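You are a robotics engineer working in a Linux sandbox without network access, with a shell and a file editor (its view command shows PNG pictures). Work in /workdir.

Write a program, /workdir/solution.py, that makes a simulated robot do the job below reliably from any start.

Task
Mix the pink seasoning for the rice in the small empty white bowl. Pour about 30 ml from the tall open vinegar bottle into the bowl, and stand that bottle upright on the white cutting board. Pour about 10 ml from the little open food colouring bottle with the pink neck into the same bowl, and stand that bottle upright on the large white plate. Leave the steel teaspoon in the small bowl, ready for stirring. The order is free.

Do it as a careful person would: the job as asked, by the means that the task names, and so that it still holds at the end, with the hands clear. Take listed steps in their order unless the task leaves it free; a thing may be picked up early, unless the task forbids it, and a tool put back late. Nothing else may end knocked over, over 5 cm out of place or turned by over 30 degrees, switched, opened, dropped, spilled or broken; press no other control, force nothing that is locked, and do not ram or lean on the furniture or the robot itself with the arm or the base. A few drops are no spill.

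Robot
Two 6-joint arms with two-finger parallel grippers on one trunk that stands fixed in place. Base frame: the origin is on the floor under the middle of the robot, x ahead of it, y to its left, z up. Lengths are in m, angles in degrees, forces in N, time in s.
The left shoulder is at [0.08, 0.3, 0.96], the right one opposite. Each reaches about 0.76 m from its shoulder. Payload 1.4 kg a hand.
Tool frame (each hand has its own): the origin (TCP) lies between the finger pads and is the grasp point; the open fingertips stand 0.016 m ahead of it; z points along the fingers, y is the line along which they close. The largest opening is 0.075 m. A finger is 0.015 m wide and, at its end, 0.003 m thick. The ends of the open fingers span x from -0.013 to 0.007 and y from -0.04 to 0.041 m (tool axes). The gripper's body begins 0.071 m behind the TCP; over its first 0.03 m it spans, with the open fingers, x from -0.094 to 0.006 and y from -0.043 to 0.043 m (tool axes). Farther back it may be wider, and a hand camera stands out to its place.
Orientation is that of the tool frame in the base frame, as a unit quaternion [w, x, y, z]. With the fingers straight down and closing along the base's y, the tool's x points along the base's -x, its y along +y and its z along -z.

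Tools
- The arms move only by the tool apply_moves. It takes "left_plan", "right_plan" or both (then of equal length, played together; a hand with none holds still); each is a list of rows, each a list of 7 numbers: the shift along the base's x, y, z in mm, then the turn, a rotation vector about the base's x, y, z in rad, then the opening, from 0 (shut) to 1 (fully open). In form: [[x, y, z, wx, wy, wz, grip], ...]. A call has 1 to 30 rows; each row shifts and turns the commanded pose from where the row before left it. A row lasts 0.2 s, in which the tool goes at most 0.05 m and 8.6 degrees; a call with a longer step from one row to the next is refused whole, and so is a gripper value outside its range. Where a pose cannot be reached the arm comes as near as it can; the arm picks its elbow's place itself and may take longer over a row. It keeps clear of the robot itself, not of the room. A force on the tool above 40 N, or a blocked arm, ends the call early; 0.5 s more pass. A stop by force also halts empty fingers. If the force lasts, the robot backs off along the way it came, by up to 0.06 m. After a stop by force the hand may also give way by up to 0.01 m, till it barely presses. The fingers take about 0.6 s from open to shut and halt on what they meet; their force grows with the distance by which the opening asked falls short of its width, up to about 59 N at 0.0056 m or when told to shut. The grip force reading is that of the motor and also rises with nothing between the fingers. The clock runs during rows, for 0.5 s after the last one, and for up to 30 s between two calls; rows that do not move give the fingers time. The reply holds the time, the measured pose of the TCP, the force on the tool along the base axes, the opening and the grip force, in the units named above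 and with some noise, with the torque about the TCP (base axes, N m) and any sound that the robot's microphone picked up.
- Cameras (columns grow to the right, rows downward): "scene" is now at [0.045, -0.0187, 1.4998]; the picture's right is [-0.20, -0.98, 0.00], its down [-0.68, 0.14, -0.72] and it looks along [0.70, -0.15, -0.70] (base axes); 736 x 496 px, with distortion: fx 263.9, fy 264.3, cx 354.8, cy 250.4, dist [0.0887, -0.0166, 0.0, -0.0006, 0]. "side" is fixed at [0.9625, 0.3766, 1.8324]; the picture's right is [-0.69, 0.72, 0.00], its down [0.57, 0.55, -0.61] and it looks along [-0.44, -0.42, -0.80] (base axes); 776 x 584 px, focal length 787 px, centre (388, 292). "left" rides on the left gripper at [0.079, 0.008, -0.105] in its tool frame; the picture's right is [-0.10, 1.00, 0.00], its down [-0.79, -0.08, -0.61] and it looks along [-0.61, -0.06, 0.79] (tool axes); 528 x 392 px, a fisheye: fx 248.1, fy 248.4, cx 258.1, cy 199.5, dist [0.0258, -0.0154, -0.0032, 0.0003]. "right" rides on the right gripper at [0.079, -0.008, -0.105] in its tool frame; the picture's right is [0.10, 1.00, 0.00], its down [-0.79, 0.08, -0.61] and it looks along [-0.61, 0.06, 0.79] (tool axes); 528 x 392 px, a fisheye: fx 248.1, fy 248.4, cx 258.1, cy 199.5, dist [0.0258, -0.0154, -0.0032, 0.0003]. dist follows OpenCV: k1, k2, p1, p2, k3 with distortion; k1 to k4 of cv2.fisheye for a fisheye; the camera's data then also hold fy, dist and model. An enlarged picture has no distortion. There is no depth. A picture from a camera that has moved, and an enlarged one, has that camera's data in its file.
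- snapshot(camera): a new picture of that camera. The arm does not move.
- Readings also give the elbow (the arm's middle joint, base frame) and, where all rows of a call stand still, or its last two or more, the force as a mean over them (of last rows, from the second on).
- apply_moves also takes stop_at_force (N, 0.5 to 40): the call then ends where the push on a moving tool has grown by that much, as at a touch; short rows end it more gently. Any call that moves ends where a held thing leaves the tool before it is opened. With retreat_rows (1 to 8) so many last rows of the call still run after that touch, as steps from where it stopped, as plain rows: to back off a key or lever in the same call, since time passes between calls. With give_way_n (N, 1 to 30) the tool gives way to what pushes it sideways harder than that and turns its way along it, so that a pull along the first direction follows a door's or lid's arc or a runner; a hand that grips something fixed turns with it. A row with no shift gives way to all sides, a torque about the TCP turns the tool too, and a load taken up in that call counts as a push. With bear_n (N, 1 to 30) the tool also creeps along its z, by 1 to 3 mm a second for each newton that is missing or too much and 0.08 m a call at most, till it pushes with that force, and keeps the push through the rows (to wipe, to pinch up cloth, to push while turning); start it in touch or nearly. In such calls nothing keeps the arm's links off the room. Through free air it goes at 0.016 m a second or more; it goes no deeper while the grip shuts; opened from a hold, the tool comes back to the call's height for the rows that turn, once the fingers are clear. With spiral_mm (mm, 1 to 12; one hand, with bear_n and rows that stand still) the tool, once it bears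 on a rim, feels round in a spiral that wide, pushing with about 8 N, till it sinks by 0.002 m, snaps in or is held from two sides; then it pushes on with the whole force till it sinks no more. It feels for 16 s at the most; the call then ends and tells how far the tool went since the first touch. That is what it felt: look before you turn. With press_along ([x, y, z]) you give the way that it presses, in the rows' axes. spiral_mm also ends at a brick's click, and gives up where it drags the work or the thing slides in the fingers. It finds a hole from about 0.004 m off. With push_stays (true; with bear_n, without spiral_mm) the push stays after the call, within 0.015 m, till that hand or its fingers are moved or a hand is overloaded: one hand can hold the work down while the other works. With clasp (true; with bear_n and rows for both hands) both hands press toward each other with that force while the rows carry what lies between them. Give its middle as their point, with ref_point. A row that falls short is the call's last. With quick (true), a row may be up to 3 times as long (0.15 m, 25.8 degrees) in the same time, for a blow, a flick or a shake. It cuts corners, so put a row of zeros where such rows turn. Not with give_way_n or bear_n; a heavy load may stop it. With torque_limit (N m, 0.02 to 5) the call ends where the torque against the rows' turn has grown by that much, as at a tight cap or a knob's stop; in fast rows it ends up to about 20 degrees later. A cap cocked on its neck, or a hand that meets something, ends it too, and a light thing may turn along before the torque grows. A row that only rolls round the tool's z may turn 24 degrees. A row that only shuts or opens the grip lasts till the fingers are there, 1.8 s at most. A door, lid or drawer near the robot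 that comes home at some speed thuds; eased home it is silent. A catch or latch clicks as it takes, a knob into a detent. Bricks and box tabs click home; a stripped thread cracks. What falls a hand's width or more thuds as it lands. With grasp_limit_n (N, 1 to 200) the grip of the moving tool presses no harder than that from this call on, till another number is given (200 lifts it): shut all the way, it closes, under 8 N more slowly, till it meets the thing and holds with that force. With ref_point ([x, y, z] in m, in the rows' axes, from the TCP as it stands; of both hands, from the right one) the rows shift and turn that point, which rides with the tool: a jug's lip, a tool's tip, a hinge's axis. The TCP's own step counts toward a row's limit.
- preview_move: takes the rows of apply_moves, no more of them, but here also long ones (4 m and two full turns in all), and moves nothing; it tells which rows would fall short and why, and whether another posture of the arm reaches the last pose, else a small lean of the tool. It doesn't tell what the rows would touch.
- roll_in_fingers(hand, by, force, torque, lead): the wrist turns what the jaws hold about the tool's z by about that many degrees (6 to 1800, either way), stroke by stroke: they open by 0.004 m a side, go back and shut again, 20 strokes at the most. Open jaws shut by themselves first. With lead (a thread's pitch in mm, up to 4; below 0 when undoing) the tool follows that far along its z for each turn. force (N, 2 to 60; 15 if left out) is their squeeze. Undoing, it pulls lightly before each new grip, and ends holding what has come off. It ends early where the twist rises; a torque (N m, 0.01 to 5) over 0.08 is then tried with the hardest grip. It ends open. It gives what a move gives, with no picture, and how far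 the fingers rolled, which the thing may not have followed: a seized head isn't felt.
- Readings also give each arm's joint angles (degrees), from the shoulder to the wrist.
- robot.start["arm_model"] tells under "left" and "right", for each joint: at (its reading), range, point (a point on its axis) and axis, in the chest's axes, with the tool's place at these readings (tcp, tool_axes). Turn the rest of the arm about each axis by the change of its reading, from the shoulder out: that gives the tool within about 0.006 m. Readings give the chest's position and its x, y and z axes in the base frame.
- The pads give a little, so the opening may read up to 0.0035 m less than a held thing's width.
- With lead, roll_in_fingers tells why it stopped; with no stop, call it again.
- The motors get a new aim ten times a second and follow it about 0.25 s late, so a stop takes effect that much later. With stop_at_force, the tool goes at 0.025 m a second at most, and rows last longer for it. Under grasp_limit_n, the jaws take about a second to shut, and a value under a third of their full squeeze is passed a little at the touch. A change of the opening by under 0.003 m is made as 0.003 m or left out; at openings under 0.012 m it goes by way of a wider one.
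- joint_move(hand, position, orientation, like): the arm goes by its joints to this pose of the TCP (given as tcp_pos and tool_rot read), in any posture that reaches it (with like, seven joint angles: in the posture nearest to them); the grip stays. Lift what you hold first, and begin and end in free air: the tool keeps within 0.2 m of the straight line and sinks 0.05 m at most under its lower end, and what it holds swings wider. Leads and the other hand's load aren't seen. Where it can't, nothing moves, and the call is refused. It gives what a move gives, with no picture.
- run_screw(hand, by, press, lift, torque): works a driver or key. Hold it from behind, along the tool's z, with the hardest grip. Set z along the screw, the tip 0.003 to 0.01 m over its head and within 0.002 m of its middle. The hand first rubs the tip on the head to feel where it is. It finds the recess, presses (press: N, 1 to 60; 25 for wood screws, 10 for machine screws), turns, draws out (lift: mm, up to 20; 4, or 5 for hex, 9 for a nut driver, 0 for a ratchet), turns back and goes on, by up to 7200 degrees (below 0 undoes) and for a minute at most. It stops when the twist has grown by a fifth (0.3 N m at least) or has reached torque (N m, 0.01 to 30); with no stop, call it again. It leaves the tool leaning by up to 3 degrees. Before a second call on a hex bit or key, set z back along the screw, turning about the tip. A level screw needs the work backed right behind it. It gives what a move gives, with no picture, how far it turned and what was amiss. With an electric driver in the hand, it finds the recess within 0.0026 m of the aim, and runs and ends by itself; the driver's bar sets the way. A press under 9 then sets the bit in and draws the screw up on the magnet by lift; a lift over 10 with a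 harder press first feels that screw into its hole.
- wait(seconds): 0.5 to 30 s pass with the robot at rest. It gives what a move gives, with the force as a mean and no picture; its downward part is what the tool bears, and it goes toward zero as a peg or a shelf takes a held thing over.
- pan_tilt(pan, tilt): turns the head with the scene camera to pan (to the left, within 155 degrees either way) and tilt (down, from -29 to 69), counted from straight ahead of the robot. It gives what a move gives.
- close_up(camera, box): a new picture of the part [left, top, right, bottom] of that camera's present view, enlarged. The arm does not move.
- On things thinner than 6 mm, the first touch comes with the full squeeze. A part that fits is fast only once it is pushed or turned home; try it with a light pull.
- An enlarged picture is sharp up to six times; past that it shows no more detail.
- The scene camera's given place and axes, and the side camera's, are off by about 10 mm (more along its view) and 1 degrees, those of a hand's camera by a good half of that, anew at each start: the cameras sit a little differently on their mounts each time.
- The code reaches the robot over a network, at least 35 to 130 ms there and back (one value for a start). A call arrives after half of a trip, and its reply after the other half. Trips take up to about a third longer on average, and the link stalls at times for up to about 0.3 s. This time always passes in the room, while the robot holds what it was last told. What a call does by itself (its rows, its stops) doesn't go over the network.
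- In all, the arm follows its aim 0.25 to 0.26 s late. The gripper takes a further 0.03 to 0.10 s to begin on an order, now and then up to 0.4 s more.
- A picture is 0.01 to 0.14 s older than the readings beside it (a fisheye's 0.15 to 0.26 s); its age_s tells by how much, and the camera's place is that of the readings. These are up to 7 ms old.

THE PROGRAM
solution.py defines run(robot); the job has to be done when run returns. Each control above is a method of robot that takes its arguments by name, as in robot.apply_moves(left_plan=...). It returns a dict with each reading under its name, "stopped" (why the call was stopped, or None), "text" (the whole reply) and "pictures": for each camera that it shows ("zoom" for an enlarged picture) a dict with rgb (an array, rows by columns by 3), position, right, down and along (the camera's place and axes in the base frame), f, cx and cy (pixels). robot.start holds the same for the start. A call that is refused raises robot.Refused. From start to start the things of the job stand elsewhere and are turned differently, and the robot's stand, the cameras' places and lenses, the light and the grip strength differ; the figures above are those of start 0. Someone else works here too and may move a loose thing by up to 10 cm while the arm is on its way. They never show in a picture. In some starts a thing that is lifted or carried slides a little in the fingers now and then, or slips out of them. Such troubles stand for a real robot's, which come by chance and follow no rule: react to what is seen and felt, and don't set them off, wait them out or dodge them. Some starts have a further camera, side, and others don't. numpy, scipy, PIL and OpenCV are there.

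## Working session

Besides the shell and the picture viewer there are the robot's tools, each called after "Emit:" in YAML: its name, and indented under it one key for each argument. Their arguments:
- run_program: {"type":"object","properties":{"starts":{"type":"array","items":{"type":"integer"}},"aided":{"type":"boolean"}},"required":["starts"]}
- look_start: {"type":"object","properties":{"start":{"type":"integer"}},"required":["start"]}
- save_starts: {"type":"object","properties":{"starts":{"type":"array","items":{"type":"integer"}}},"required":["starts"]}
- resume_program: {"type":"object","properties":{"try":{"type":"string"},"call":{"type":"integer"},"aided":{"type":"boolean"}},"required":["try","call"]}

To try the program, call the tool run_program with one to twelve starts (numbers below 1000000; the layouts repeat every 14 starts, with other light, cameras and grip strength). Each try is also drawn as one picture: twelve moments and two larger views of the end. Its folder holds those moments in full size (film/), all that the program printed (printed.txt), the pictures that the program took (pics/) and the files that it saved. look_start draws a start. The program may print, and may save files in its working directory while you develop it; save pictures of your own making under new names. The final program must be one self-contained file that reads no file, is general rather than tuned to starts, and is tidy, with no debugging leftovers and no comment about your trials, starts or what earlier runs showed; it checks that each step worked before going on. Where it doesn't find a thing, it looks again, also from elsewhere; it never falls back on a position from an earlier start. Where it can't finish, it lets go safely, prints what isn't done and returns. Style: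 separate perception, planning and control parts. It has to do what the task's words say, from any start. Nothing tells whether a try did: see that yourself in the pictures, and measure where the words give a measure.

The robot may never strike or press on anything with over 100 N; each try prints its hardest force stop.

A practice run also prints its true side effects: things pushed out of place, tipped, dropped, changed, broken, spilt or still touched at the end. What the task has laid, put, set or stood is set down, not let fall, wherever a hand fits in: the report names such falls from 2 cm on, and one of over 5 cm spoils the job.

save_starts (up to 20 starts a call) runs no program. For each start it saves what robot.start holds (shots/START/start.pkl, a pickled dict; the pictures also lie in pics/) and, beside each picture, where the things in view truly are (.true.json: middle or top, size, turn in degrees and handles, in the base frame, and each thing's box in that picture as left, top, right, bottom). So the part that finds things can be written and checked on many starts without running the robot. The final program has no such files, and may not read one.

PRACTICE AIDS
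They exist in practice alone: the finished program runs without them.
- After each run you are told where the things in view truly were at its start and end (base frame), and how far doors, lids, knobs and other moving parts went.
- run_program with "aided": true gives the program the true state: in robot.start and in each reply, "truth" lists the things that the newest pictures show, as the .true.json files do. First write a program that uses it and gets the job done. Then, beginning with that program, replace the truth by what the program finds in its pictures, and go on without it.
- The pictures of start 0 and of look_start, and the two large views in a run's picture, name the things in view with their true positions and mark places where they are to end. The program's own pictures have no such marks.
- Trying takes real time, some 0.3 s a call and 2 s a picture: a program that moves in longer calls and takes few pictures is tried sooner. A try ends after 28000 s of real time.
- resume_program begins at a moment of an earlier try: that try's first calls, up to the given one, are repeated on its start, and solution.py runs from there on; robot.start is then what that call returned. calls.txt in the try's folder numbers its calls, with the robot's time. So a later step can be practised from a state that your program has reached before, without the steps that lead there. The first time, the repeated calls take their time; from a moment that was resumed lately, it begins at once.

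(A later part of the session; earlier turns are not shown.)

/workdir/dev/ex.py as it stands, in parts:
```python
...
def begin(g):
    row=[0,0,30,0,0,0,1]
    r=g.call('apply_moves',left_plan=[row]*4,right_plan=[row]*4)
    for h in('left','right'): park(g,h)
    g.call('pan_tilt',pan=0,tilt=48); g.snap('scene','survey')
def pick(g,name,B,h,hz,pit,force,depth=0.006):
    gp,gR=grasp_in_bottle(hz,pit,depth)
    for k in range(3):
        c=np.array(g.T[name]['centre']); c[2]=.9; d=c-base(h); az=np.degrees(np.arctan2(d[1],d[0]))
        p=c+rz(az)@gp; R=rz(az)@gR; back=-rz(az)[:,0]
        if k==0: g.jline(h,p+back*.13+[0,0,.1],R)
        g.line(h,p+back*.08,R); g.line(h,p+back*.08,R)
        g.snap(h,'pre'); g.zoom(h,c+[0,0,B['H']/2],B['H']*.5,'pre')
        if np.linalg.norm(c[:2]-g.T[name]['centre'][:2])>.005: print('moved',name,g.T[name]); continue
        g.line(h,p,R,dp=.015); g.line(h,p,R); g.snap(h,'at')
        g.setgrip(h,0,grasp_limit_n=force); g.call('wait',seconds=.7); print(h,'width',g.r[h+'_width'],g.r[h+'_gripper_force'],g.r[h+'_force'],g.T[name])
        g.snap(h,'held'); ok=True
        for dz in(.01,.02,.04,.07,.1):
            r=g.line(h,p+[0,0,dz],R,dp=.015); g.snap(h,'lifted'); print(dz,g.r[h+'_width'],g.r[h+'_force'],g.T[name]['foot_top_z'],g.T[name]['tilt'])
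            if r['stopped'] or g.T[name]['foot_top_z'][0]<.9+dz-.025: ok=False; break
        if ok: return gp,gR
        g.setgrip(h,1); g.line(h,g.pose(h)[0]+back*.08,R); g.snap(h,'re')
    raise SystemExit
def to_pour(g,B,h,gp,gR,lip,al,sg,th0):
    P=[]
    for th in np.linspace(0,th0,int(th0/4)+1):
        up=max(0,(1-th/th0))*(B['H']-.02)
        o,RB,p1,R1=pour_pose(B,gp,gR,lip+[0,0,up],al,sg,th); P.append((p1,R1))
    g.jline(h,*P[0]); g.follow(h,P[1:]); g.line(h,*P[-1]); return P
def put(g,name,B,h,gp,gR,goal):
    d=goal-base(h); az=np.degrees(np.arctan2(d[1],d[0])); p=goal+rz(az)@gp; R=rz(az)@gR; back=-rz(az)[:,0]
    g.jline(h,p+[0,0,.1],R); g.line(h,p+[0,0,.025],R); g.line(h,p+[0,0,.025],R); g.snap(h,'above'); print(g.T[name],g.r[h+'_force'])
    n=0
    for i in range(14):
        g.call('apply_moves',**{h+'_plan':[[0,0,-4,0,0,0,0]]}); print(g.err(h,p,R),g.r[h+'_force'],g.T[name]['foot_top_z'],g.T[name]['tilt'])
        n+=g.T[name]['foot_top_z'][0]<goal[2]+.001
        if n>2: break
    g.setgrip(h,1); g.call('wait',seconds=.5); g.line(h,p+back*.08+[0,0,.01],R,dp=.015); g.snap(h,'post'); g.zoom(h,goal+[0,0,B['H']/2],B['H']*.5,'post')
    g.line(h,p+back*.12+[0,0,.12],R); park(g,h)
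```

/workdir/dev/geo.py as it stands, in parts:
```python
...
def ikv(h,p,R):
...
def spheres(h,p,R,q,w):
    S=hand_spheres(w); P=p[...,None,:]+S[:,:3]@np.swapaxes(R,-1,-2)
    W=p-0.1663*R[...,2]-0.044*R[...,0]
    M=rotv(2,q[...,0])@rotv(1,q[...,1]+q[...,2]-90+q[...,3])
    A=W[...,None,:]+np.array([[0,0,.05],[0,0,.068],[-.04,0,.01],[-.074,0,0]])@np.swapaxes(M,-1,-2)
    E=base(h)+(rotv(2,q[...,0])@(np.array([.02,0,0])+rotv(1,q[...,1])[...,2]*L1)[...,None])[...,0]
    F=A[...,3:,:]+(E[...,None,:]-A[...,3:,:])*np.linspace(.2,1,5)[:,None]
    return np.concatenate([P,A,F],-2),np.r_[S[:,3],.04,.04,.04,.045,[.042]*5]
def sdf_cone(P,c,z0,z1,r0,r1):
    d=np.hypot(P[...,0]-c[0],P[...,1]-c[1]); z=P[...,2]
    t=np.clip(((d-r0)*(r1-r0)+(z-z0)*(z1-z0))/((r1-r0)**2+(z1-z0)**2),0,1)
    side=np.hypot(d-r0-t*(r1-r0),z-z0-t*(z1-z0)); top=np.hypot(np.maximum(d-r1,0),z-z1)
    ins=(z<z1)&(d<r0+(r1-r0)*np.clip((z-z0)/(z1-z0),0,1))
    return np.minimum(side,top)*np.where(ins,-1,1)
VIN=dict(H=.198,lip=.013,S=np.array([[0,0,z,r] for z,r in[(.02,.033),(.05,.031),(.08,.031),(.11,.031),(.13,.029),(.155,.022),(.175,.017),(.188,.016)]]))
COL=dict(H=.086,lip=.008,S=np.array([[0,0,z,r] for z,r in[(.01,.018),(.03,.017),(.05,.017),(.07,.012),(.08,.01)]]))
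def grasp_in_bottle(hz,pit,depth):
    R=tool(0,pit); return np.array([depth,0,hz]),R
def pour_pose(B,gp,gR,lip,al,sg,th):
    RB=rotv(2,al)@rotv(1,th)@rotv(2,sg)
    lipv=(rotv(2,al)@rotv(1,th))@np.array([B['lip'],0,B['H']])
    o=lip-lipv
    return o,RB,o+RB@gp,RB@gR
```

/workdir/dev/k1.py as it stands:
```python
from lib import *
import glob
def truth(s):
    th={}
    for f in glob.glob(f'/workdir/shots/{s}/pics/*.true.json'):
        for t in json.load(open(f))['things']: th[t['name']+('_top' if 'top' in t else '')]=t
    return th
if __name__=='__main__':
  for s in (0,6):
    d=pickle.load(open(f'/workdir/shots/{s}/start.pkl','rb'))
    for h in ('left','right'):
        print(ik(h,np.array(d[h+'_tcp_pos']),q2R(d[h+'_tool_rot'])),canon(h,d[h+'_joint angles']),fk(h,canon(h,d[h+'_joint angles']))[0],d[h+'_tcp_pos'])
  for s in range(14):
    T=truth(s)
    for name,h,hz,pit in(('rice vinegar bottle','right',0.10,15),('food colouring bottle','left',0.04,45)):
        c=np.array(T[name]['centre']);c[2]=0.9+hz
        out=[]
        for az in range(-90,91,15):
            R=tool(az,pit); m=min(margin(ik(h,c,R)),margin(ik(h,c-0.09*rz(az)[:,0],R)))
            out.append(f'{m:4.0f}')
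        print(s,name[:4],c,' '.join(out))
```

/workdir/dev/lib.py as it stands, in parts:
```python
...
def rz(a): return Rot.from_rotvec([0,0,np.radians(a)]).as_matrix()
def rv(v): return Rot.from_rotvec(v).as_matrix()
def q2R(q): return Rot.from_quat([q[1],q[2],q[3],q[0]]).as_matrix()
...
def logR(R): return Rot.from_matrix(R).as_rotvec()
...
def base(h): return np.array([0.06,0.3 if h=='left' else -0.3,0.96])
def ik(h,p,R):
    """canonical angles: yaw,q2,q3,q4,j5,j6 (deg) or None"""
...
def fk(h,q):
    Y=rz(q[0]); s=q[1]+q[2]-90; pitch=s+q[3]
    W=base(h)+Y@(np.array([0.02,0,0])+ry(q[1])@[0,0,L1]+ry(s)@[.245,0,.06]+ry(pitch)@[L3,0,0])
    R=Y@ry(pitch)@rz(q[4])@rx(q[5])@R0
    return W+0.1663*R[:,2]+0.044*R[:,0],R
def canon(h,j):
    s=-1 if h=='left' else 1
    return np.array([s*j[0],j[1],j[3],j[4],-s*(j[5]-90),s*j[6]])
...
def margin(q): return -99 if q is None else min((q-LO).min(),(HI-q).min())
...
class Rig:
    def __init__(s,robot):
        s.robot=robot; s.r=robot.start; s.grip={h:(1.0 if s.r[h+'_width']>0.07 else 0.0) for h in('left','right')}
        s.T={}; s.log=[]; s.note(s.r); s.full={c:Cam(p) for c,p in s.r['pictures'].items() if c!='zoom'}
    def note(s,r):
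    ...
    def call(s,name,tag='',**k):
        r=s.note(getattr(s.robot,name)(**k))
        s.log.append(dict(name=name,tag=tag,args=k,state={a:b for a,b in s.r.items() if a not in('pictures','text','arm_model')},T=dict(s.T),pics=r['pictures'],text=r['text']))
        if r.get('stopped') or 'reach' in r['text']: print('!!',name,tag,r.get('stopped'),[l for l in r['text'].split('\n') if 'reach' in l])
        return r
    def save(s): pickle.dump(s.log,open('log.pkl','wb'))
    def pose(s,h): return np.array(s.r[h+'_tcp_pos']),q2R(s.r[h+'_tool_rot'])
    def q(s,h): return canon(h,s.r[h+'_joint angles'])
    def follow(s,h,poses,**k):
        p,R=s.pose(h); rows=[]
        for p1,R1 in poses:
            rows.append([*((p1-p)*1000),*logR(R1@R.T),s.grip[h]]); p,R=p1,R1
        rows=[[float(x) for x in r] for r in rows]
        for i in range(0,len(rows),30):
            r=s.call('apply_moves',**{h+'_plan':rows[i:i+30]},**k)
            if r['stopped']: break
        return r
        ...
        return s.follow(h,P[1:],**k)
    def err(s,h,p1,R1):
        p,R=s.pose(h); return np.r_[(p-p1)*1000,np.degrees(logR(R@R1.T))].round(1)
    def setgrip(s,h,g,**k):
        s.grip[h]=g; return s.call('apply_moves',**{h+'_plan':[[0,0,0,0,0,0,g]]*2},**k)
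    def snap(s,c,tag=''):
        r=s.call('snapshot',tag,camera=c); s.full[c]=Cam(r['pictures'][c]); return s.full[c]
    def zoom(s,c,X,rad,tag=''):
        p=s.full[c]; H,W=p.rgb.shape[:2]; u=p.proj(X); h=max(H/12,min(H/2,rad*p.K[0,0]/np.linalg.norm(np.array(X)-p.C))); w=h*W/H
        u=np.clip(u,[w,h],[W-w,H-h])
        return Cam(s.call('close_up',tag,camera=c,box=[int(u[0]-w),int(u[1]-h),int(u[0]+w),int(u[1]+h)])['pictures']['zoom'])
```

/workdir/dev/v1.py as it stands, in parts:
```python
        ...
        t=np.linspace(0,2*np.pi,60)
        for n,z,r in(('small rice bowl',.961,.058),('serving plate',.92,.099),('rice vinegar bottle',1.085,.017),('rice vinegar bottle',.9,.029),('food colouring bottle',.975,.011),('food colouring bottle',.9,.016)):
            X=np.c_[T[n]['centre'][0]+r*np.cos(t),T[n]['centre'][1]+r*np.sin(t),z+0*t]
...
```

View /workdir/view/a.png

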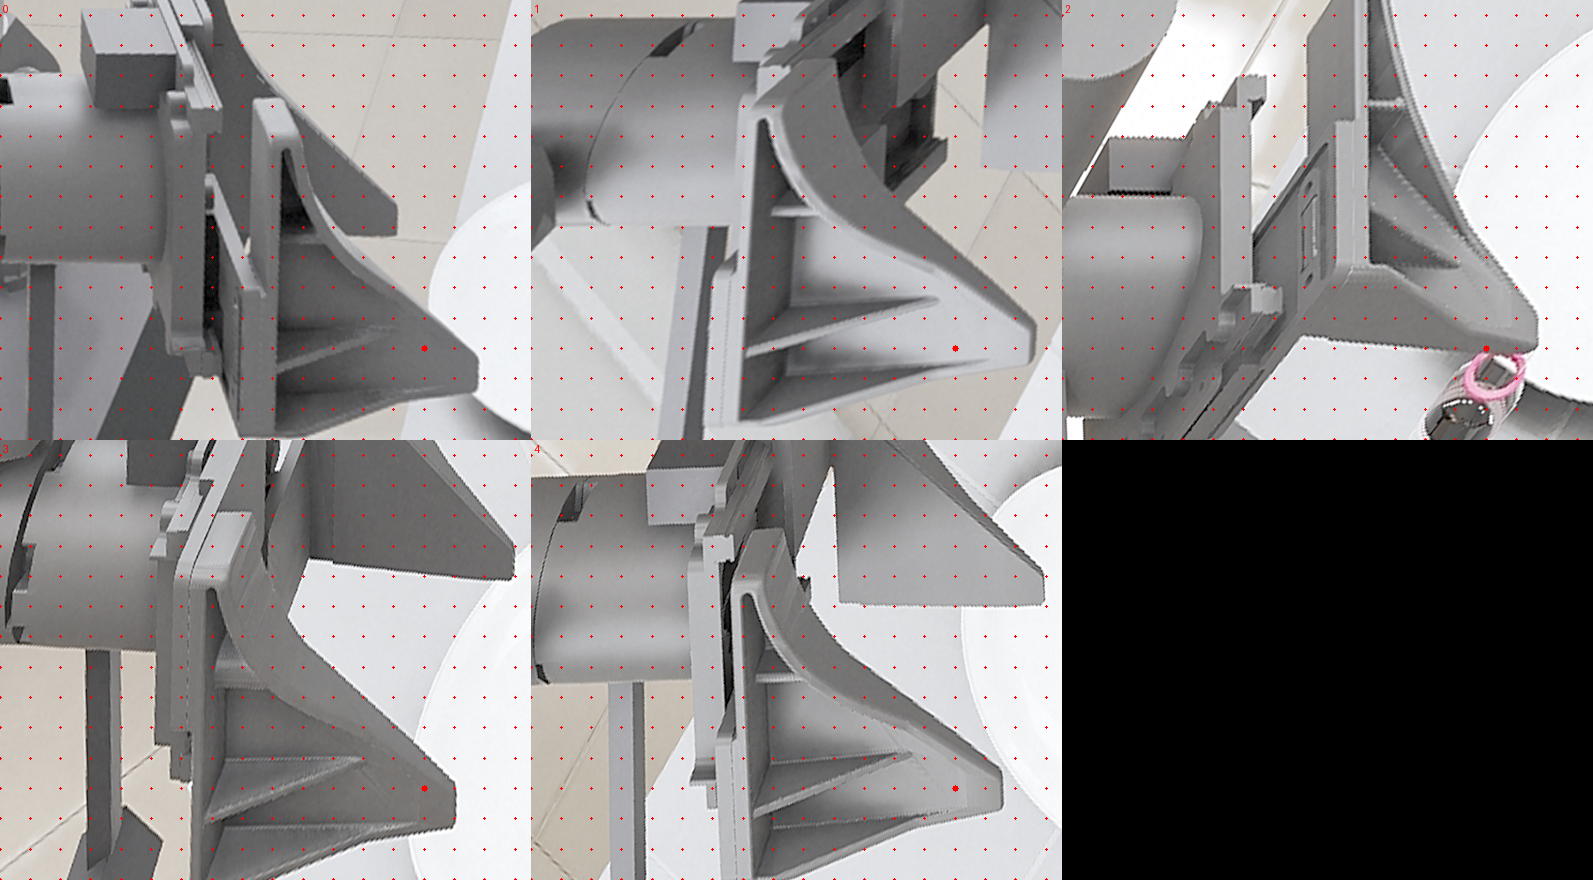

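```bash
cd /workdir/dev; cat > k4.py <<'E'
from geo import *
from k1 import truth
for s in range(14):
  T=truth(s); b=np.array(T['small rice bowl']['centre']); c=np.array(T['food colouring bottle']['centre']); pl=np.array(T['serving plate']['centre'])
  for h in('left','right'):
    B=COL; gp,gR=grasp_in_bottle(.044,32,-0.003); ths=np.array([68,82,96.]); out=[]
    for sig in (0,15,30,40,50,60):
        best=(-99,)
        for sg in (1,-1):
          al=np.arange(-180,180,5.)[:,None]+0*ths
          ups=np.arange(.02,.08,.005)
          lip=np.stack(np.broadcast_arrays(b[0]-.008*np.cos(np.radians(al)),b[1]-.008*np.sin(np.radians(al)),.961+ups[:,None,None]),-1)
          o,RB,p,R=pour_pose(B,gp,gR,lip,al,sg*sig,ths+0*al); R=np.broadcast_to(R,p.shape+(3,))
          q,m=ikv(h,p,R); P,r=spheres(h,p,R,q,.032)
          cl=(np.minimum(sdf_cone(P,b,.9,.961,.04,.059),P[...,2]-.9)-r).min((-1,-2))
          m=np.where(cl>.012,m.min(-1),-99); i=np.unravel_index(m.argmax(),m.shape)
          if m[i]>best[0]: best=(m[i],al[i[1],0],ups[i[0]]*1000*sg)
        out.append('%3.0f/%4.0f/%3.0f'%best if best[0]>0 else '     .      ')
    print(s,h[0],'bowl %.2f col %.2f plate %.2f'%tuple(np.linalg.norm((x-base(h))[:2]) for x in(b,c,pl)),'  '.join(out))
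E
python3 k4.py
```

```text
0 l bowl 0.56 col 0.65 plate 0.52      .             .         13/  70/-45   33/  50/-45   39/  45/-50   35/-120/ 50
0 r bowl 0.51 col 0.62 plate 0.73      .          8/ -80/ 40   30/ 125/-45   41/ 115/-45   38/ 115/-50   34/ 115/-50
1 l bowl 0.64 col 0.46 plate 0.39      .             .             .             .             .         20/-140/ 50
1 r bowl 0.53 col 0.48 plate 0.63      .          1/-100/ 40   29/ -75/ 45   41/ 105/-45   38/ 105/-50   34/ -60/ 50
2 l bowl 0.56 col 0.46 plate 0.46      .             .         11/  75/-45   31/  55/-45   39/  50/-50   36/-115/ 50
2 r bowl 0.55 col 0.60 plate 0.73      .             .         17/ 135/-45   37/ -55/ 45   39/ 115/-50   36/ -50/ 50
3 l bowl 0.63 col 0.55 plate 0.39      .             .             .             .         10/-155/ 50   25/-135/ 50
3 r bowl 0.49 col 0.59 plate 0.66      .         14/ 130/-40   32/ -70/ 45   41/ -65/ 45   39/ 105/-50   34/ 105/-50
4 l bowl 0.61 col 0.44 plate 0.43      .             .             .          0/  80/-45   23/-130/ 50   33/  50/-50
4 r bowl 0.57 col 0.51 plate 0.71      .             .          0/ -90/ 45   24/ -70/ 45   39/ 110/-50   35/ -55/ 50
5 l bowl 0.57 col 0.55 plate 0.46      .             .          6/  80/-45   30/  60/-45   39/  50/-50   35/-115/ 50
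5 r bowl 0.56 col 0.67 plate 0.73      .             .         13/ 140/-45   33/ 120/-45   38/ 115/-50   36/ -50/ 50
6 l bowl 0.59 col 0.55 plate 0.37      .             .             .         19/-140/ 45   34/-125/ 50   35/-120/ 50
6 r bowl 0.52 col 0.63 plate 0.76      .          5/ 140/-40   29/ 120/-45   40/ 110/-45   38/ 110/-50   36/ 110/-50
7 l bowl 0.67 col 0.66 plate 0.43      .             .             .             .             .          6/-155/ 50
7 r bowl 0.53 col 0.66 plate 0.70      .             .         27/ -75/ 45   39/ -65/ 45   38/ -65/ 50   36/ 100/-50
8 l bowl 0.58 col 0.56 plate 0.42      .             .             .         22/-135/ 45   35/-120/ 50   35/  45/-50
8 r bowl 0.53 col 0.67 plate 0.79      .             .         28/ -65/ 45   40/ -55/ 45   39/ -55/ 50   35/ 110/-50
9 l bowl 0.52 col 0.41 plate 0.46      .          4/-145/ 40   29/  65/-45   40/  55/-45   38/  55/-50   35/-110/ 50
9 r bowl 0.58 col 0.49 plate 0.73      .             .             .         22/ -60/ 45   34/ -45/ 50   35/ 120/-50
10 l bowl 0.68 col 0.54 plate 0.41      .             .             .             .             .             .      
10 r bowl 0.57 col 0.54 plate 0.65      .             .          1/ 135/-45   27/ 115/-45   37/ -65/ 50   35/ 100/-50
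11 l bowl 0.53 col 0.34 plate 0.46      .             .         28/-120/ 45   40/-110/ 45   38/-110/ 50   36/  55/-50
11 r bowl 0.59 col 0.59 plate 0.77      .             .             .         16/ 140/-45   32/ 125/-50   34/ -45/ 50
12 l bowl 0.63 col 0.48 plate 0.43      .             .             .             .         12/-140/ 50   26/  60/-50
12 r bowl 0.60 col 0.54 plate 0.68      .             .             .         10/ -85/ 45   28/ -65/ 50   35/ -55/ 50
13 l bowl 0.60 col 0.56 plate 0.46      .             .             .          5/  75/-45   26/  55/-50   35/-120/ 50
13 r bowl 0.51 col 0.64 plate 0.73      .          7/ -90/ 40   30/ -70/ 45   41/ -60/ 45   38/ -60/ 50   34/ 105/-50
```

```bash
cd /workdir; python3 - <<'E'
s=open('dev/lib.py').read()
a=s.index("    def follow("); b=s.index("    def err(")
s=s[:a]+'''    def aimed(s,h): return s.aim[h] if h in s.aim else s.pose(h)
    def follow(s,h,poses,hold=0,**k):
        p,R=s.aimed(h); rows=[]
        for p1,R1 in poses:
            rows.append([*((p1-p)*1000),*logR(R1@R.T),s.grip[h]]); p,R=p1,R1
        s.aim[h]=(p,R); rows+=[[0]*6+[s.grip[h]]]*hold
        rows=[[float(x) for x in r] for r in rows]
        for i in range(0,len(rows),30):
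            r=s.call('apply_moves',**{h+'_plan':rows[i:i+30]},**k)
            if r['stopped']: s.aim.pop(h); break
        return r
    def settle(s,h,gain=.8):
        p1,R1=s.aimed(h); p,R=s.pose(h); s.aim[h]=(p1+(p-p1)*gain,rv(logR(R@R1.T)*gain)@R1)
        return s.line(h,p1,R1,dp=.01,da=2)
    def line(s,h,p1,R1,dp=0.03,da=5,**k):
        p,R=s.aimed(h); w=logR(R1@R.T); n=int(max(1,np.ceil(np.linalg.norm(p1-p)/dp),np.ceil(np.degrees(np.linalg.norm(w))/da)))
        return s.follow(h,[(p+(p1-p)*t,rv(w*t)@R) for t in np.arange(1,n+1)/n],**k)
    def jline(s,h,p1,R1,**k):
        q0=ik(h,*s.aimed(h)); q1=ik(h,p1,R1); assert margin(q1)>0,(q1,p1)
        n=1
        while True:
            P=[fk(h,q0+(q1-q0)*t) for t in np.arange(n+1)/n]
            if all(np.linalg.norm(a[0]-b[0])<0.04 and np.linalg.norm(logR(a[1]@b[1].T))<0.13 for a,b in zip(P,P[1:])): break
            n+=1
        return s.follow(h,P[1:],**k)
'''+s[b:]
s=s.replace("s.T={}; s.log=[]","s.aim={}; s.T={}; s.log=[]")
open('dev/lib.py','w').write(s)
s=open('dev/ex.py').read()
s=s.replace("g.line(h,p+back*.08,R); g.line(h,p+back*.08,R)","g.line(h,p+back*.08,R); g.settle(h)").replace("g.line(h,p,R,dp=.015); g.line(h,p,R);","g.line(h,p,R,dp=.015); g.settle(h);")
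s=s.replace("g.follow(h,P[1:]); g.line(h,*P[-1])","g.settle(h); g.follow(h,P[1:]); print(g.err(h,*P[-1])); g.settle(h)").replace("g.line(h,p+[0,0,.025],R); g.line(h,p+[0,0,.025],R)","g.line(h,p+[0,0,.025],R); g.settle(h)")
s=s.replace("for dz in(.01,.02,.04,.07,.1)","for dz in(.02,.04,.1)").replace("g.snap(h,'lifted'); print(dz,","g.snap(h,'lifted'); print(dz,g.err(h,*g.aimed(h)),").replace("<.9+dz-.025","<.9+dz-.04")
s=s.replace("g.call('apply_moves',**{h+'_plan':[[0,0,-4,0,0,0,0]]})","g.line(h,g.aimed(h)[0]-[0,0,.004],R)").replace("if n>2: break","if n>(4 if B is VIN else 1): break").replace("range(14)","range(20)")
s=s.replace("g.setgrip(h,1); g.call('wait',seconds=.5); g.line(h,p+back","g.setgrip(h,1); print('open',g.err(h,p,R)); g.aim.pop(h); g.line(h,p+back")
open('dev/ex.py','w').write(s)
E
cat > solution.py <<'E'
import sys; sys.path.insert(0,'/workdir/dev')
from ex import *
def do(g,name,B,h,hz,pit,al,sg,th0,ths,goal,force,depth,up):
    g.zoom('scene',g.T[name]['centre'],B['H']*.6,'bottle0'); g.zoom('side',g.T[name]['centre'],B['H']*.6,'bottle0')
    gp,gR=pick(g,name,B,h,hz,pit,force,depth)
    b=np.array(g.T['small rice bowl']['centre']); lip=np.r_[b[:2]-0.01*rz(al)[:2,0],.961+up]
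    P=to_pour(g,B,h,gp,gR,lip,al,sg,th0)
    for th in ths:
        o,RB,p1,R1=pour_pose(B,gp,gR,lip,al,sg,th); g.line(h,p1,R1)
        for w in(1,3):
            g.call('wait',seconds=w)
            g.zoom('scene' if B is VIN else 'side',b+[0,0,.03],.08,f'pour{th}')
        if B is COL: g.snap(h,f'pour{th}')
        print(th,g.r['time'],g.err(h,p1,R1),g.T[name]['tilt'],np.array(g.T[name]['centre'])-(o+RB@[0,0,B['H']/2]),g.r[h+'_force'])
    g.zoom('scene',b+[0,0,.03],.08,'end'); g.snap(h,'end')
    g.line(h,*P[-1]); g.follow(h,P[::-1]); g.snap(h,'after')
    put(g,name,B,h,gp,gR,goal)
    g.zoom('scene',b,.07,'bowl'); g.zoom('side',b,.07,'bowl')
    g.zoom('scene',g.T[name]['centre'],B['H']*.6,'bottle1'); g.zoom('side',g.T[name]['centre'],B['H']*.6,'bottle1')
def run(robot):
    g=Rig(robot)
    try:
        begin(g)
        do(g,'rice vinegar bottle',VIN,'right',.095,12,100,-45,68,np.arange(72,85,1.),np.array(g.T['board_top']['top'])+[-.05,-.06,0],200,.006,.045)
        do(g,'food colouring bottle',COL,'right',.044,33,-65,40,74,np.arange(78,92,1.5),np.array([.5,.06,.9]),30,-.003,.05)
    finally: g.save()
E
```

```text
(no output)
```

Emit:
run_program:
  starts: [3]
  aided: true

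```text
start 3: the program ran to its end; ended at 50 s after 59 calls; force stops 0; side effects: none; picture: runs/008_start3/film.png
truly, at the start (base frame, m): rice vinegar bottle middle [0.547, -0.33, 0.999], turned -12.0 degrees; small rice bowl middle [0.524, -0.128, 0.93], turned 158.0 degrees; board top [0.765, -0.02, 0.911], turned -88.0 degrees; food colouring bottle middle [0.546, 0.04, 0.943], turned -7.0 degrees; serving plate top [0.445, 0.232, 0.906], turned 112.0 degrees; teaspoon middle [0.418, -0.164, 0.907], turned -89.0 degrees; serving plate middle [0.445, 0.232, 0.91], turned 112.0 degrees; vinegar cap middle [0.5, -0.4, 0.908], turned -90.0 degrees; right unit drawer middle [0.577, -0.3, 0.78], slid to 0.0 (shut 0.0, open 0.475); colouring cap middle [0.6, 0.33, 0.908], turned -90.0 degrees; right middle cupboard door middle [0.379, 0.176, 0.51], turned to 0.0 degrees (shut 0.0, open 108.0)
truly, at the end (base frame, m): rice vinegar bottle middle [0.491, -0.322, 0.999], turned -13.0 degrees; small rice bowl middle [0.524, -0.128, 0.93], turned 158.0 degrees; board top [0.765, -0.02, 0.911], turned -88.0 degrees; food colouring bottle middle [0.546, 0.04, 0.943], turned -7.0 degrees; serving plate top [0.445, 0.232, 0.906], turned 112.0 degrees; teaspoon middle [0.418, -0.164, 0.907], turned -89.0 degrees; vinegar cap middle [0.5, -0.4, 0.908], turned -90.0 degrees; right unit drawer middle [0.577, -0.3, 0.78], slid to 0.0 (shut 0.0, open 0.475)
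truly, parts that move: right unit drawer slides from 0 (shut) to 475 (open) mm: 0 at the start, 0 to 0 on the way, 0 at the end; right middle cupboard door turns from 0 (shut) to 108 (open) degrees: 0 at the start, 0 to 0 on the way, 0 at the end; lunch box catch turns from 0 (shut) to 100 (open) degrees: 0 at the start, 0 to 0 on the way, 0 at the end
right width 0.0561 53.7 [-2.2, -0.3, 0.2] {'name': 'rice vinegar bottle', 'centre': [0.547, -0.332, 0.999], 'size': [0.058, 0.058, 0.198], 'yaw': -12.0, 'tilt': 1, 'foot_top_z': [0.9, 1.099]}
0.02 [ -1.   -0.2 -19.4  -0.1   2.2   0.3] 0.0561 [0.1, -0.4, -5.1] [0.899, 1.1] 2
0.04 [ -7.3   1.3 -38.3   0.1   5.8   0.2] 0.0561 [1.1, 0.3, -6.5] [0.899, 1.102] 6
right width 0.0559 53.3 [-2.2, 0.7, 1.4] {'name': 'rice vinegar bottle', 'centre': [0.529, -0.328, 0.999], 'size': [0.058, 0.058, 0.198], 'yaw': -12.0, 'tilt': 1, 'foot_top_z': [0.9, 1.099]}
0.02 [ -1.8  -0.4 -14.6  -0.4   1.7  -0.1] 0.0559 [-3.7, -0.5, -4.6] [0.899, 1.1] 2
0.04 [ -6.7  -1.4 -33.7  -0.2   5.3  -0.2] 0.0557 [0.1, 0.2, -7.5] [0.899, 1.102] 6
right width 0.0557 53.6 [-2.6, -0.1, 0.5] {'name': 'rice vinegar bottle', 'centre': [0.512, -0.326, 1.0], 'size': [0.058, 0.058, 0.198], 'yaw': -14.0, 'tilt': 1, 'foot_top_z': [0.9, 1.099]}
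0.02 [ -1.5  -0.9 -17.6  -0.1   2.1  -0.3] 0.0557 [2.3, -0.9, -5.7] [0.899, 1.101] 3
0.04 [ -7.6  -0.5 -36.7   0.1   6.1  -0.2] 0.0557 [-3.6, 0.4, -7.5] [0.899, 1.103] 7
```

```bash
cd /workdir; head -42 runs/008_start3/printed.txt | cut -c1-160
```

```text
right width 0.0561 53.7 [-2.2, -0.3, 0.2] {'name': 'rice vinegar bottle', 'centre': [0.547, -0.332, 0.999], 'size': [0.058, 0.058, 0.198], 'yaw': -12.0, 'tilt':
0.02 [ -1.   -0.2 -19.4  -0.1   2.2   0.3] 0.0561 [0.1, -0.4, -5.1] [0.899, 1.1] 2
0.04 [ -7.3   1.3 -38.3   0.1   5.8   0.2] 0.0561 [1.1, 0.3, -6.5] [0.899, 1.102] 6
right width 0.0559 53.3 [-2.2, 0.7, 1.4] {'name': 'rice vinegar bottle', 'centre': [0.529, -0.328, 0.999], 'size': [0.058, 0.058, 0.198], 'yaw': -12.0, 'tilt': 
0.02 [ -1.8  -0.4 -14.6  -0.4   1.7  -0.1] 0.0559 [-3.7, -0.5, -4.6] [0.899, 1.1] 2
0.04 [ -6.7  -1.4 -33.7  -0.2   5.3  -0.2] 0.0557 [0.1, 0.2, -7.5] [0.899, 1.102] 6
right width 0.0557 53.6 [-2.6, -0.1, 0.5] {'name': 'rice vinegar bottle', 'centre': [0.512, -0.326, 1.0], 'size': [0.058, 0.058, 0.198], 'yaw': -14.0, 'tilt': 1
0.02 [ -1.5  -0.9 -17.6  -0.1   2.1  -0.3] 0.0557 [2.3, -0.9, -5.7] [0.899, 1.101] 3
0.04 [ -7.6  -0.5 -36.7   0.1   6.1  -0.2] 0.0557 [-3.6, 0.4, -7.5] [0.899, 1.103] 7
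```

```bash
cd /workdir/dev; cat > stiff.py <<'E'
from geo import *
import sys
def torque(h,q,F,off=np.zeros(3)):
    f=lambda q:(lambda p,R:p+R@off)(*fk(h,q))
    return np.array([(f(q+np.eye(6)[i]*.01)-f(q-np.eye(6)[i]*.01))@F/np.radians(.02) for i in range(6)])
if __name__=='__main__':
  for run in sys.argv[1:]:
    L=pickle.load(open(f'../runs/{run}/log.pkl','rb')); s=int(run.split('start')[1]); d=pickle.load(open(f'../shots/{s}/start.pkl','rb'))
    h='right'; p=np.array(d[h+'_tcp_pos']); R=q2R(d[h+'_tool_rot'])
    for i,e in enumerate(L):
        if e['name']=='apply_moves' and h+'_plan' in e['args']:
            for r in e['args'][h+'_plan']: p=p+np.array(r[:3])/1000; R=rv(r[3:6])@R
            q=canon(h,e['state'][h+'_joint angles']); qc=ik(h,p,R)
            print(i,e['state'][h+'_width'],e['T']['rice vinegar bottle']['foot_top_z'][0],(q-qc).round(1),torque(h,q,np.array([0,0,-1.])).round(3),e['state'][h+'_force'],e['state'][h+'_moment'])
E
python3 stiff.py 007_start3; python3 stiff.py 008_start3 | head -14
```

```text
0 0.075 0.9 [-0.2 -0.   0.8 -0.3 -0.  -0.1] [ 0.     0.225  0.208 -0.044 -0.008  0.   ] [-0.8, 0.6, -3.3] [0.01, -0.07, 0.04]
2 0.075 0.9 [ 0.2  0.1 -0.4  0.6 -0.1  0. ] [ 0.     0.279  0.404  0.186  0.    -0.   ] [2.4, -0.3, 3.2] [0.1, 0.02, -0.05]
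186 0.075 0.9 [-0.4  0.2 -0.2  0.3  0.   0.1] [ 0.     0.345  0.478  0.226 -0.    -0.   ] [4.0, -3.2, 2.1] [0.04, 0.07, 0.02]
187 0.075 0.9 [-0.4 -0.4 -0.5  0.6  0.3  0.2] [ 0.     0.394  0.44   0.227 -0.    -0.   ] [-2.2, 0.2, 2.6] [0.04, 0.15, 0.01]
188 0.075 0.9 [-0.5 -0.2 -0.2  0.1  0.7  0. ] [ 0.     0.394  0.437  0.226 -0.     0.   ] [-0.7, 1.2, 1.9] [0.02, 0.12, 0.01]
191 0.075 0.9 [-0.1 -0.6  0.6 -0.5  0.2 -0.1] [0.    0.471 0.436 0.226 0.    0.   ] [-4.1, -0.4, 0.5] [-0.09, -0.04, 0.01]
192 0.075 0.9 [ 0.2 -0.5  0.9 -0.9 -0.1 -0.2] [0.    0.474 0.436 0.226 0.    0.   ] [-6.1, -0.6, -1.1] [0.0, -0.12, 0.03]
194 0.0559 0.9 [ 0.1 -0.4  0.6 -0.6 -0.3 -0.2] [0.    0.474 0.436 0.226 0.    0.   ] [-4.6, -1.0, -0.7] [-0.02, -0.11, -0.02]
197 0.0559 0.899 [ 0.1  0.9  0.7 -1.  -0.7 -0.4] [0.    0.475 0.437 0.224 0.    0.   ] [1.9, 0.3, -2.3] [-0.11, -0.23, -0.06]
199 0.0559 0.899 [ 0.1  1.6  1.4  1.  -0.6 -0.4] [0.    0.469 0.439 0.22  0.    0.   ] [4.2, -0.4, -5.8] [-0.06, -0.24, -0.04]
201 0.0559 0.916 [ 0.2  2.   2.2  3.6 -0.3 -0.3] [ 0.     0.469  0.448  0.219 -0.    -0.   ] [1.0, -0.4, -8.6] [-0.1, -0.16, -0.02]
203 0.0559 0.964 [ 0.2  2.1  2.   4.2 -0.3 -0.2] [ 0.     0.479  0.467  0.225 -0.    -0.   ] [-0.5, 1.1, -7.7] [-0.05, -0.16, -0.02]
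205 0.0559 0.997 [ 0.2  1.9  2.2  4.1 -0.4 -0.1] [ 0.     0.475  0.475  0.226 -0.    -0.   ] [0.7, 0.4, -7.6] [-0.05, -0.17, -0.01]
207 0.0559 1.005 [-0.2  0.2  1.9  4.2 -1.3 -0.2] [ 0.     0.455  0.415  0.166 -0.028 -0.004] [-1.4, -0.5, -2.3] [-0.01, 0.1, -0.08]
0 0.075 0.9 [-0.  -0.   0.8 -0.4 -0.  -0.1] [ 0.     0.225  0.208 -0.044 -0.008  0.   ] [-0.6, -0.1, -2.5] [0.01, -0.07, 0.09]
2 0.075 0.9 [ 0.3  0.1 -0.1  0.5 -0.1  0.1] [ 0.     0.279  0.403  0.186  0.    -0.   ] [1.8, 1.3, -1.5] [0.04, -0.01, -0.07]
7 0.075 0.9 [-0.1  0.6 -0.8  0.6 -0.3  0.2] [ 0.     0.347  0.478  0.226  0.    -0.   ] [1.6, -1.7, 1.7] [0.06, 0.13, -0.01]
8 0.075 0.9 [-0.2 -0.1 -0.6  0.3 -0.1  0.2] [ 0.     0.397  0.445  0.227  0.    -0.   ] [-0.7, 0.2, 2.7] [0.06, 0.15, 0.0]
9 0.075 0.9 [-0.2  0.  -0.7  0.2 -0.   0.3] [ 0.     0.395  0.442  0.226 -0.    -0.   ] [0.0, -0.2, 2.4] [0.05, 0.03, 0.02]
12 0.075 0.9 [-0.3 -0.7  0.6 -0.2  0.   0.2] [ 0.     0.47   0.439  0.226 -0.    -0.   ] [-7.5, -0.2, 0.7] [0.01, 0.01, -0.02]
13 0.075 0.9 [-0.4 -0.6  1.  -0.4  0.2  0.1] [ 0.     0.472  0.438  0.226 -0.     0.   ] [-4.5, -0.3, -0.5] [0.02, 0.0, -0.02]
15 0.0561 0.9 [-0.3 -0.6  0.7 -0.3  0.2 -0.1] [ 0.     0.473  0.439  0.226 -0.     0.   ] [-3.3, -0.1, -0.6] [-0.05, -0.04, 0.03]
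18 0.0561 0.899 [-0.3  1.3  1.  -0.3  0.2 -0.1] [ 0.     0.473  0.441  0.222 -0.     0.   ] [0.1, -0.4, -5.1] [-0.04, -0.2, 0.04]
20 0.0561 0.899 [-0.1  1.6  1.9  2.1  0.  -0.1] [0.    0.466 0.442 0.215 0.    0.   ] [1.1, 0.3, -6.5] [0.0, -0.2, 0.01]
22 0.075 0.9 [ 0.1  0.9  0.6  1.3 -0.3 -0.1] [0.    0.472 0.451 0.221 0.    0.   ] [-1.8, -1.1, -2.5] [0.0, 0.15, 0.05]
23 0.075 0.9 [ 0.3  0.9 -0.5  0.4 -0.4 -0.1] [0.    0.396 0.451 0.224 0.001 0.   ] [5.2, -0.2, 0.2] [-0.01, 0.18, 0.0]
25 0.075 0.9 [ 0.4  0.8 -0.5  0.3 -0.4  0. ] [0.    0.379 0.44  0.224 0.    0.   ] [4.1, -0.6, 0.3] [0.0, 0.14, 0.01]
26 0.075 0.9 [ 0.6  0.7 -0.3  0.2 -0.5 -0.2] [0.    0.376 0.443 0.226 0.    0.   ] [2.9, 0.9, 0.1] [0.01, 0.07, -0.05]
```

```bash
cd /workdir; python3 - <<'E'
s=open('dev/lib.py').read()
a=s.index("    def follow("); b=s.index("    def settle(")
s=s[:a]+'''    def lead(s,h,p,R,w):
        if not w: return p,R
        q=ik(h,p,R); off=s.com[h]
        f=lambda q:(lambda p,R:(p+R@off)[2])(*fk(h,q))
        tau=np.array([(f(q+np.eye(6)[i]*.01)-f(q-np.eye(6)[i]*.01))/np.radians(.02) for i in range(6)])*w
        return fk(h,q+np.degrees(tau/np.array([80,80,80,12,12,12])))
    def follow(s,h,poses,hold=0,load=None,**k):
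        w0=s.load[h]; w1=w0 if load is None else load
        p,R=s.lead(h,*s.aimed(h),w0); rows=[]
        for i,pose in enumerate(poses):
            p1,R1=s.lead(h,*pose,w0+(w1-w0)*(i+1)/len(poses))
            rows.append([*((p1-p)*1000),*logR(R1@R.T),s.grip[h]]); p,R=p1,R1
        s.aim[h]=poses[-1]; s.load[h]=w1; rows+=[[0]*6+[s.grip[h]]]*hold
        rows=[[float(x) for x in r] for r in rows]
        for i in range(0,len(rows),30):
            r=s.call('apply_moves',**{h+'_plan':rows[i:i+30]},**k)
            if r['stopped']: s.aim.pop(h); s.load[h]=0; break
        return r
'''+s[b:]
s=s.replace("s.aim={};","s.aim={}; s.load={'left':0,'right':0}; s.com={'left':np.zeros(3),'right':np.zeros(3)};")
open('dev/lib.py','w').write(s)
s=open('dev/ex.py').read()
s=s.replace("g.snap(h,'held'); ok=True","g.snap(h,'held'); ok=True; g.com[h]=gR.T@(np.array([0,0,B['H']*.4])-gp); g.follow(h,[(p,R)]*5,load=3.7 if B is VIN else .7); print('loaded',g.err(h,p,R),g.T[name])")
s=s.replace("if n>(4 if B is VIN else 1): break","if n>1: break\n    p1=g.pose(h)[0]; g.follow(h,[(p1,R)]*5,load=0); print('unloaded',g.err(h,p,R),g.T[name])")
s=s.replace("g.setgrip(h,1); g.line(h,g.pose(h)[0]+back","g.follow(h,[g.aimed(h)]*4,load=0); g.setgrip(h,1); g.line(h,g.pose(h)[0]+back")
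open('dev/ex.py','w').write(s)
E
```

```text
(no output)
```

Emit:
run_program:
  starts: [3]
  aided: true

```text
start 3: the program ran to its end; ended at 267 s after 230 calls; force stops 0; side effects: small bowl was pushed out of place; picture: runs/009_start3/film.png
truly, at the start (base frame, m): rice vinegar bottle middle [0.547, -0.33, 0.999], turned -12.0 degrees; small rice bowl middle [0.524, -0.128, 0.93], turned 158.0 degrees; board top [0.765, -0.02, 0.911], turned -88.0 degrees; food colouring bottle middle [0.546, 0.04, 0.943], turned -7.0 degrees; serving plate top [0.445, 0.232, 0.906], turned 112.0 degrees; teaspoon middle [0.418, -0.164, 0.907], turned -89.0 degrees; serving plate middle [0.445, 0.232, 0.91], turned 112.0 degrees; vinegar cap middle [0.5, -0.4, 0.908], turned -90.0 degrees; right unit drawer middle [0.577, -0.3, 0.78], slid to 0.0 (shut 0.0, open 0.475); colouring cap middle [0.6, 0.33, 0.908], turned -90.0 degrees; right middle cupboard door middle [0.379, 0.176, 0.51], turned to 0.0 degrees (shut 0.0, open 108.0)
truly, at the end (base frame, m): rice vinegar bottle middle [0.714, -0.081, 1.01], turned 10.0 degrees; small rice bowl middle [0.472, -0.129, 0.93], turned 113.0 degrees; board top [0.765, -0.02, 0.911], turned -89.0 degrees; food colouring bottle middle [0.505, 0.062, 0.943], turned -6.0 degrees; serving plate top [0.445, 0.232, 0.906], turned 112.0 degrees; teaspoon middle [0.418, -0.164, 0.907], turned -89.0 degrees; vinegar cap middle [0.5, -0.4, 0.908], turned -90.0 degrees
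truly, parts that move: right unit drawer slides from 0 (shut) to 475 (open) mm: 0 at the start, 0 to 0 on the way, 0 at the end; right middle cupboard door turns from 0 (shut) to 108 (open) degrees: 0 at the start, 0 to 0 on the way, 0 at the end; lunch box catch turns from 0 (shut) to 100 (open) degrees: 0 at the start, 0 to 0 on the way, 0 at the end
re': [0.716, -0.083, 1.01], 'size': [0.058, 0.058, 0.198], 'yaw': 10.0, 'tilt': 1, 'foot_top_z': [0.911, 1.11]}
open [-0.2  0.7  4.1 -0.2 -0.3 -0.1]
right width 0.0307 26.0 [-2.9, -2.2, 0.6] {'name': 'food colouring bottle', 'centre': [0.548, 0.037, 0.943], 'size': [0.032, 0.032, 0.086], 'yaw': -8.0, 'tilt': 2, 'foot_top_z': [0.9, 0.987]}
loaded [-0.1  0.   1.5 -0.3  0.2  0. ] {'name': 'food colouring bottle', 'centre': [0.547, 0.038, 0.944], 'size': [0.032, 0.032, 0.086], 'yaw': -8.0, 'tilt': 2, 'foot_top_z': [0.9, 0.988]}
0.02 [ -0.5  -0.2 -10.5  -0.7   0.8   0. ] 0.0307 [-0.3, 0.1, -2.9] [0.907, 0.995] 2
0.04 [  0.2  -0.2 -13.2  -0.8   1.    0.1] 0.0307 [-1.2, -1.8, -3.9] [0.925, 1.012] 2
0.1 [ 1.7 -0.6 -7.4 -0.7  0.7  0. ] 0.0304 [-1.1, -0.7, -4.1] [0.988, 1.075] 2
[-4.5 -0.   6.4  0.  -0.7  0.4]
78.0 180.2 [-1.1 -1.2 -0.4 -0.4 -0.4  0.1] 75 [ 0.0007 -0.0057 -0.0039] [-1.5, -0.6, -0.2]
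79.5 186.7 [-1.3 -0.7 -0.2 -0.1 -0.3  0.2] 76 [ 0.0007 -0.0057 -0.003 ] [-1.3, 0.1, 1.0]
81.0 193.2 [-0.5 -0.7 -1.9 -0.3  0.1 -0. ] 78 [ 0.0017 -0.0057 -0.0052] [-0.2, -0.5, 0.6]
82.5 199.7 [-0.5 -0.6 -0.8 -0.1 -0.3 -0. ] 79 [ 0.0017 -0.0046 -0.0043] [-0.2, 0.0, -0.1]
84.0 206.1 [-0.6  0.  -0.5 -0.1 -0.3 -0.1] 81 [ 0.0017 -0.0046 -0.0035] [-1.0, 0.2, 0.9]
85.5 212.6 [-0.7 -0.2  0.2 -0.3 -0.4  0.1] 82 [ 0.0016 -0.0045 -0.0026] [-1.0, 0.0, 0.6]
87.0 219.1 [-1.6 -0.7 -0.3 -0.3 -0.3  0.1] 84 [ 0.0006 -0.0054 -0.0037] [-0.1, 0.3, 1.1]
88.5 225.5 [-1.5  0.4 -0.4 -0.1 -0.3  0.2] 85 [ 0.0005 -0.0042 -0.0039] [-0.3, 0.7, 1.9]
90.0 232.0 [-1.6 -0.  -0.6 -0.3 -0.4  0.3] 87 [ 0.0004 -0.004  -0.004 ] [-1.1, 0.1, 1.5]
91.5 238.4 [-1.5 -0.1  0.  -0.4 -0.4  0.2] 88 [ 0.0013 -0.0048 -0.0031] [-0.4, 0.1, 1.3]
{'name': 'food colouring bottle', 'centre': [0.499, 0.058, 0.962], 'size': [0.032, 0.032, 0.086], 'yaw': -6.0, 'tilt': 5, 'foot_top_z': [0.917, 1.006]} [-4.4, -1.5, -0.8]
[ 0.5  0.7 22.3  0.2 -0.3 -0. ] [-0.7, 0.6, 2.0] [0.915, 1.005] 5
[ 0.2  0.4 17.4  0.2 -0.3 -0. ] [0.6, 1.6, 1.5] [0.91, 1.0] 5
[ 0.  -0.3 13.1  0.1 -0.2 -0. ] [-0.7, 1.6, 2.6] [0.906, 0.995] 5
[ 0.7  0.2  9.1  0.1 -0.2 -0. ] [-0.3, -0.9, 0.4] [0.902, 0.991] 5
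[ 0.2  0.2  6.   0.1 -0.2 -0. ] [-0.4, 0.6, 1.4] [0.899, 0.989] 5
[ 1.9  0.9  5.9  0.5 -0.6  0.1] [-0.1, 1.1, 2.1] [0.899, 0.989] 5
unloaded [ 2.2  1.3  5.7  0.4 -0.5  0.2] {'name': 'food colouring bottle', 'centre': [0.503, 0.058, 0.944], 'size': [0.032, 0.032, 0.086], 'yaw': -6.0, 'tilt': 5, 'foot_top_z': [0.899, 0.989]}
open [ 2.3  1.5  6.5  0.6 -0.6  0.3]
```

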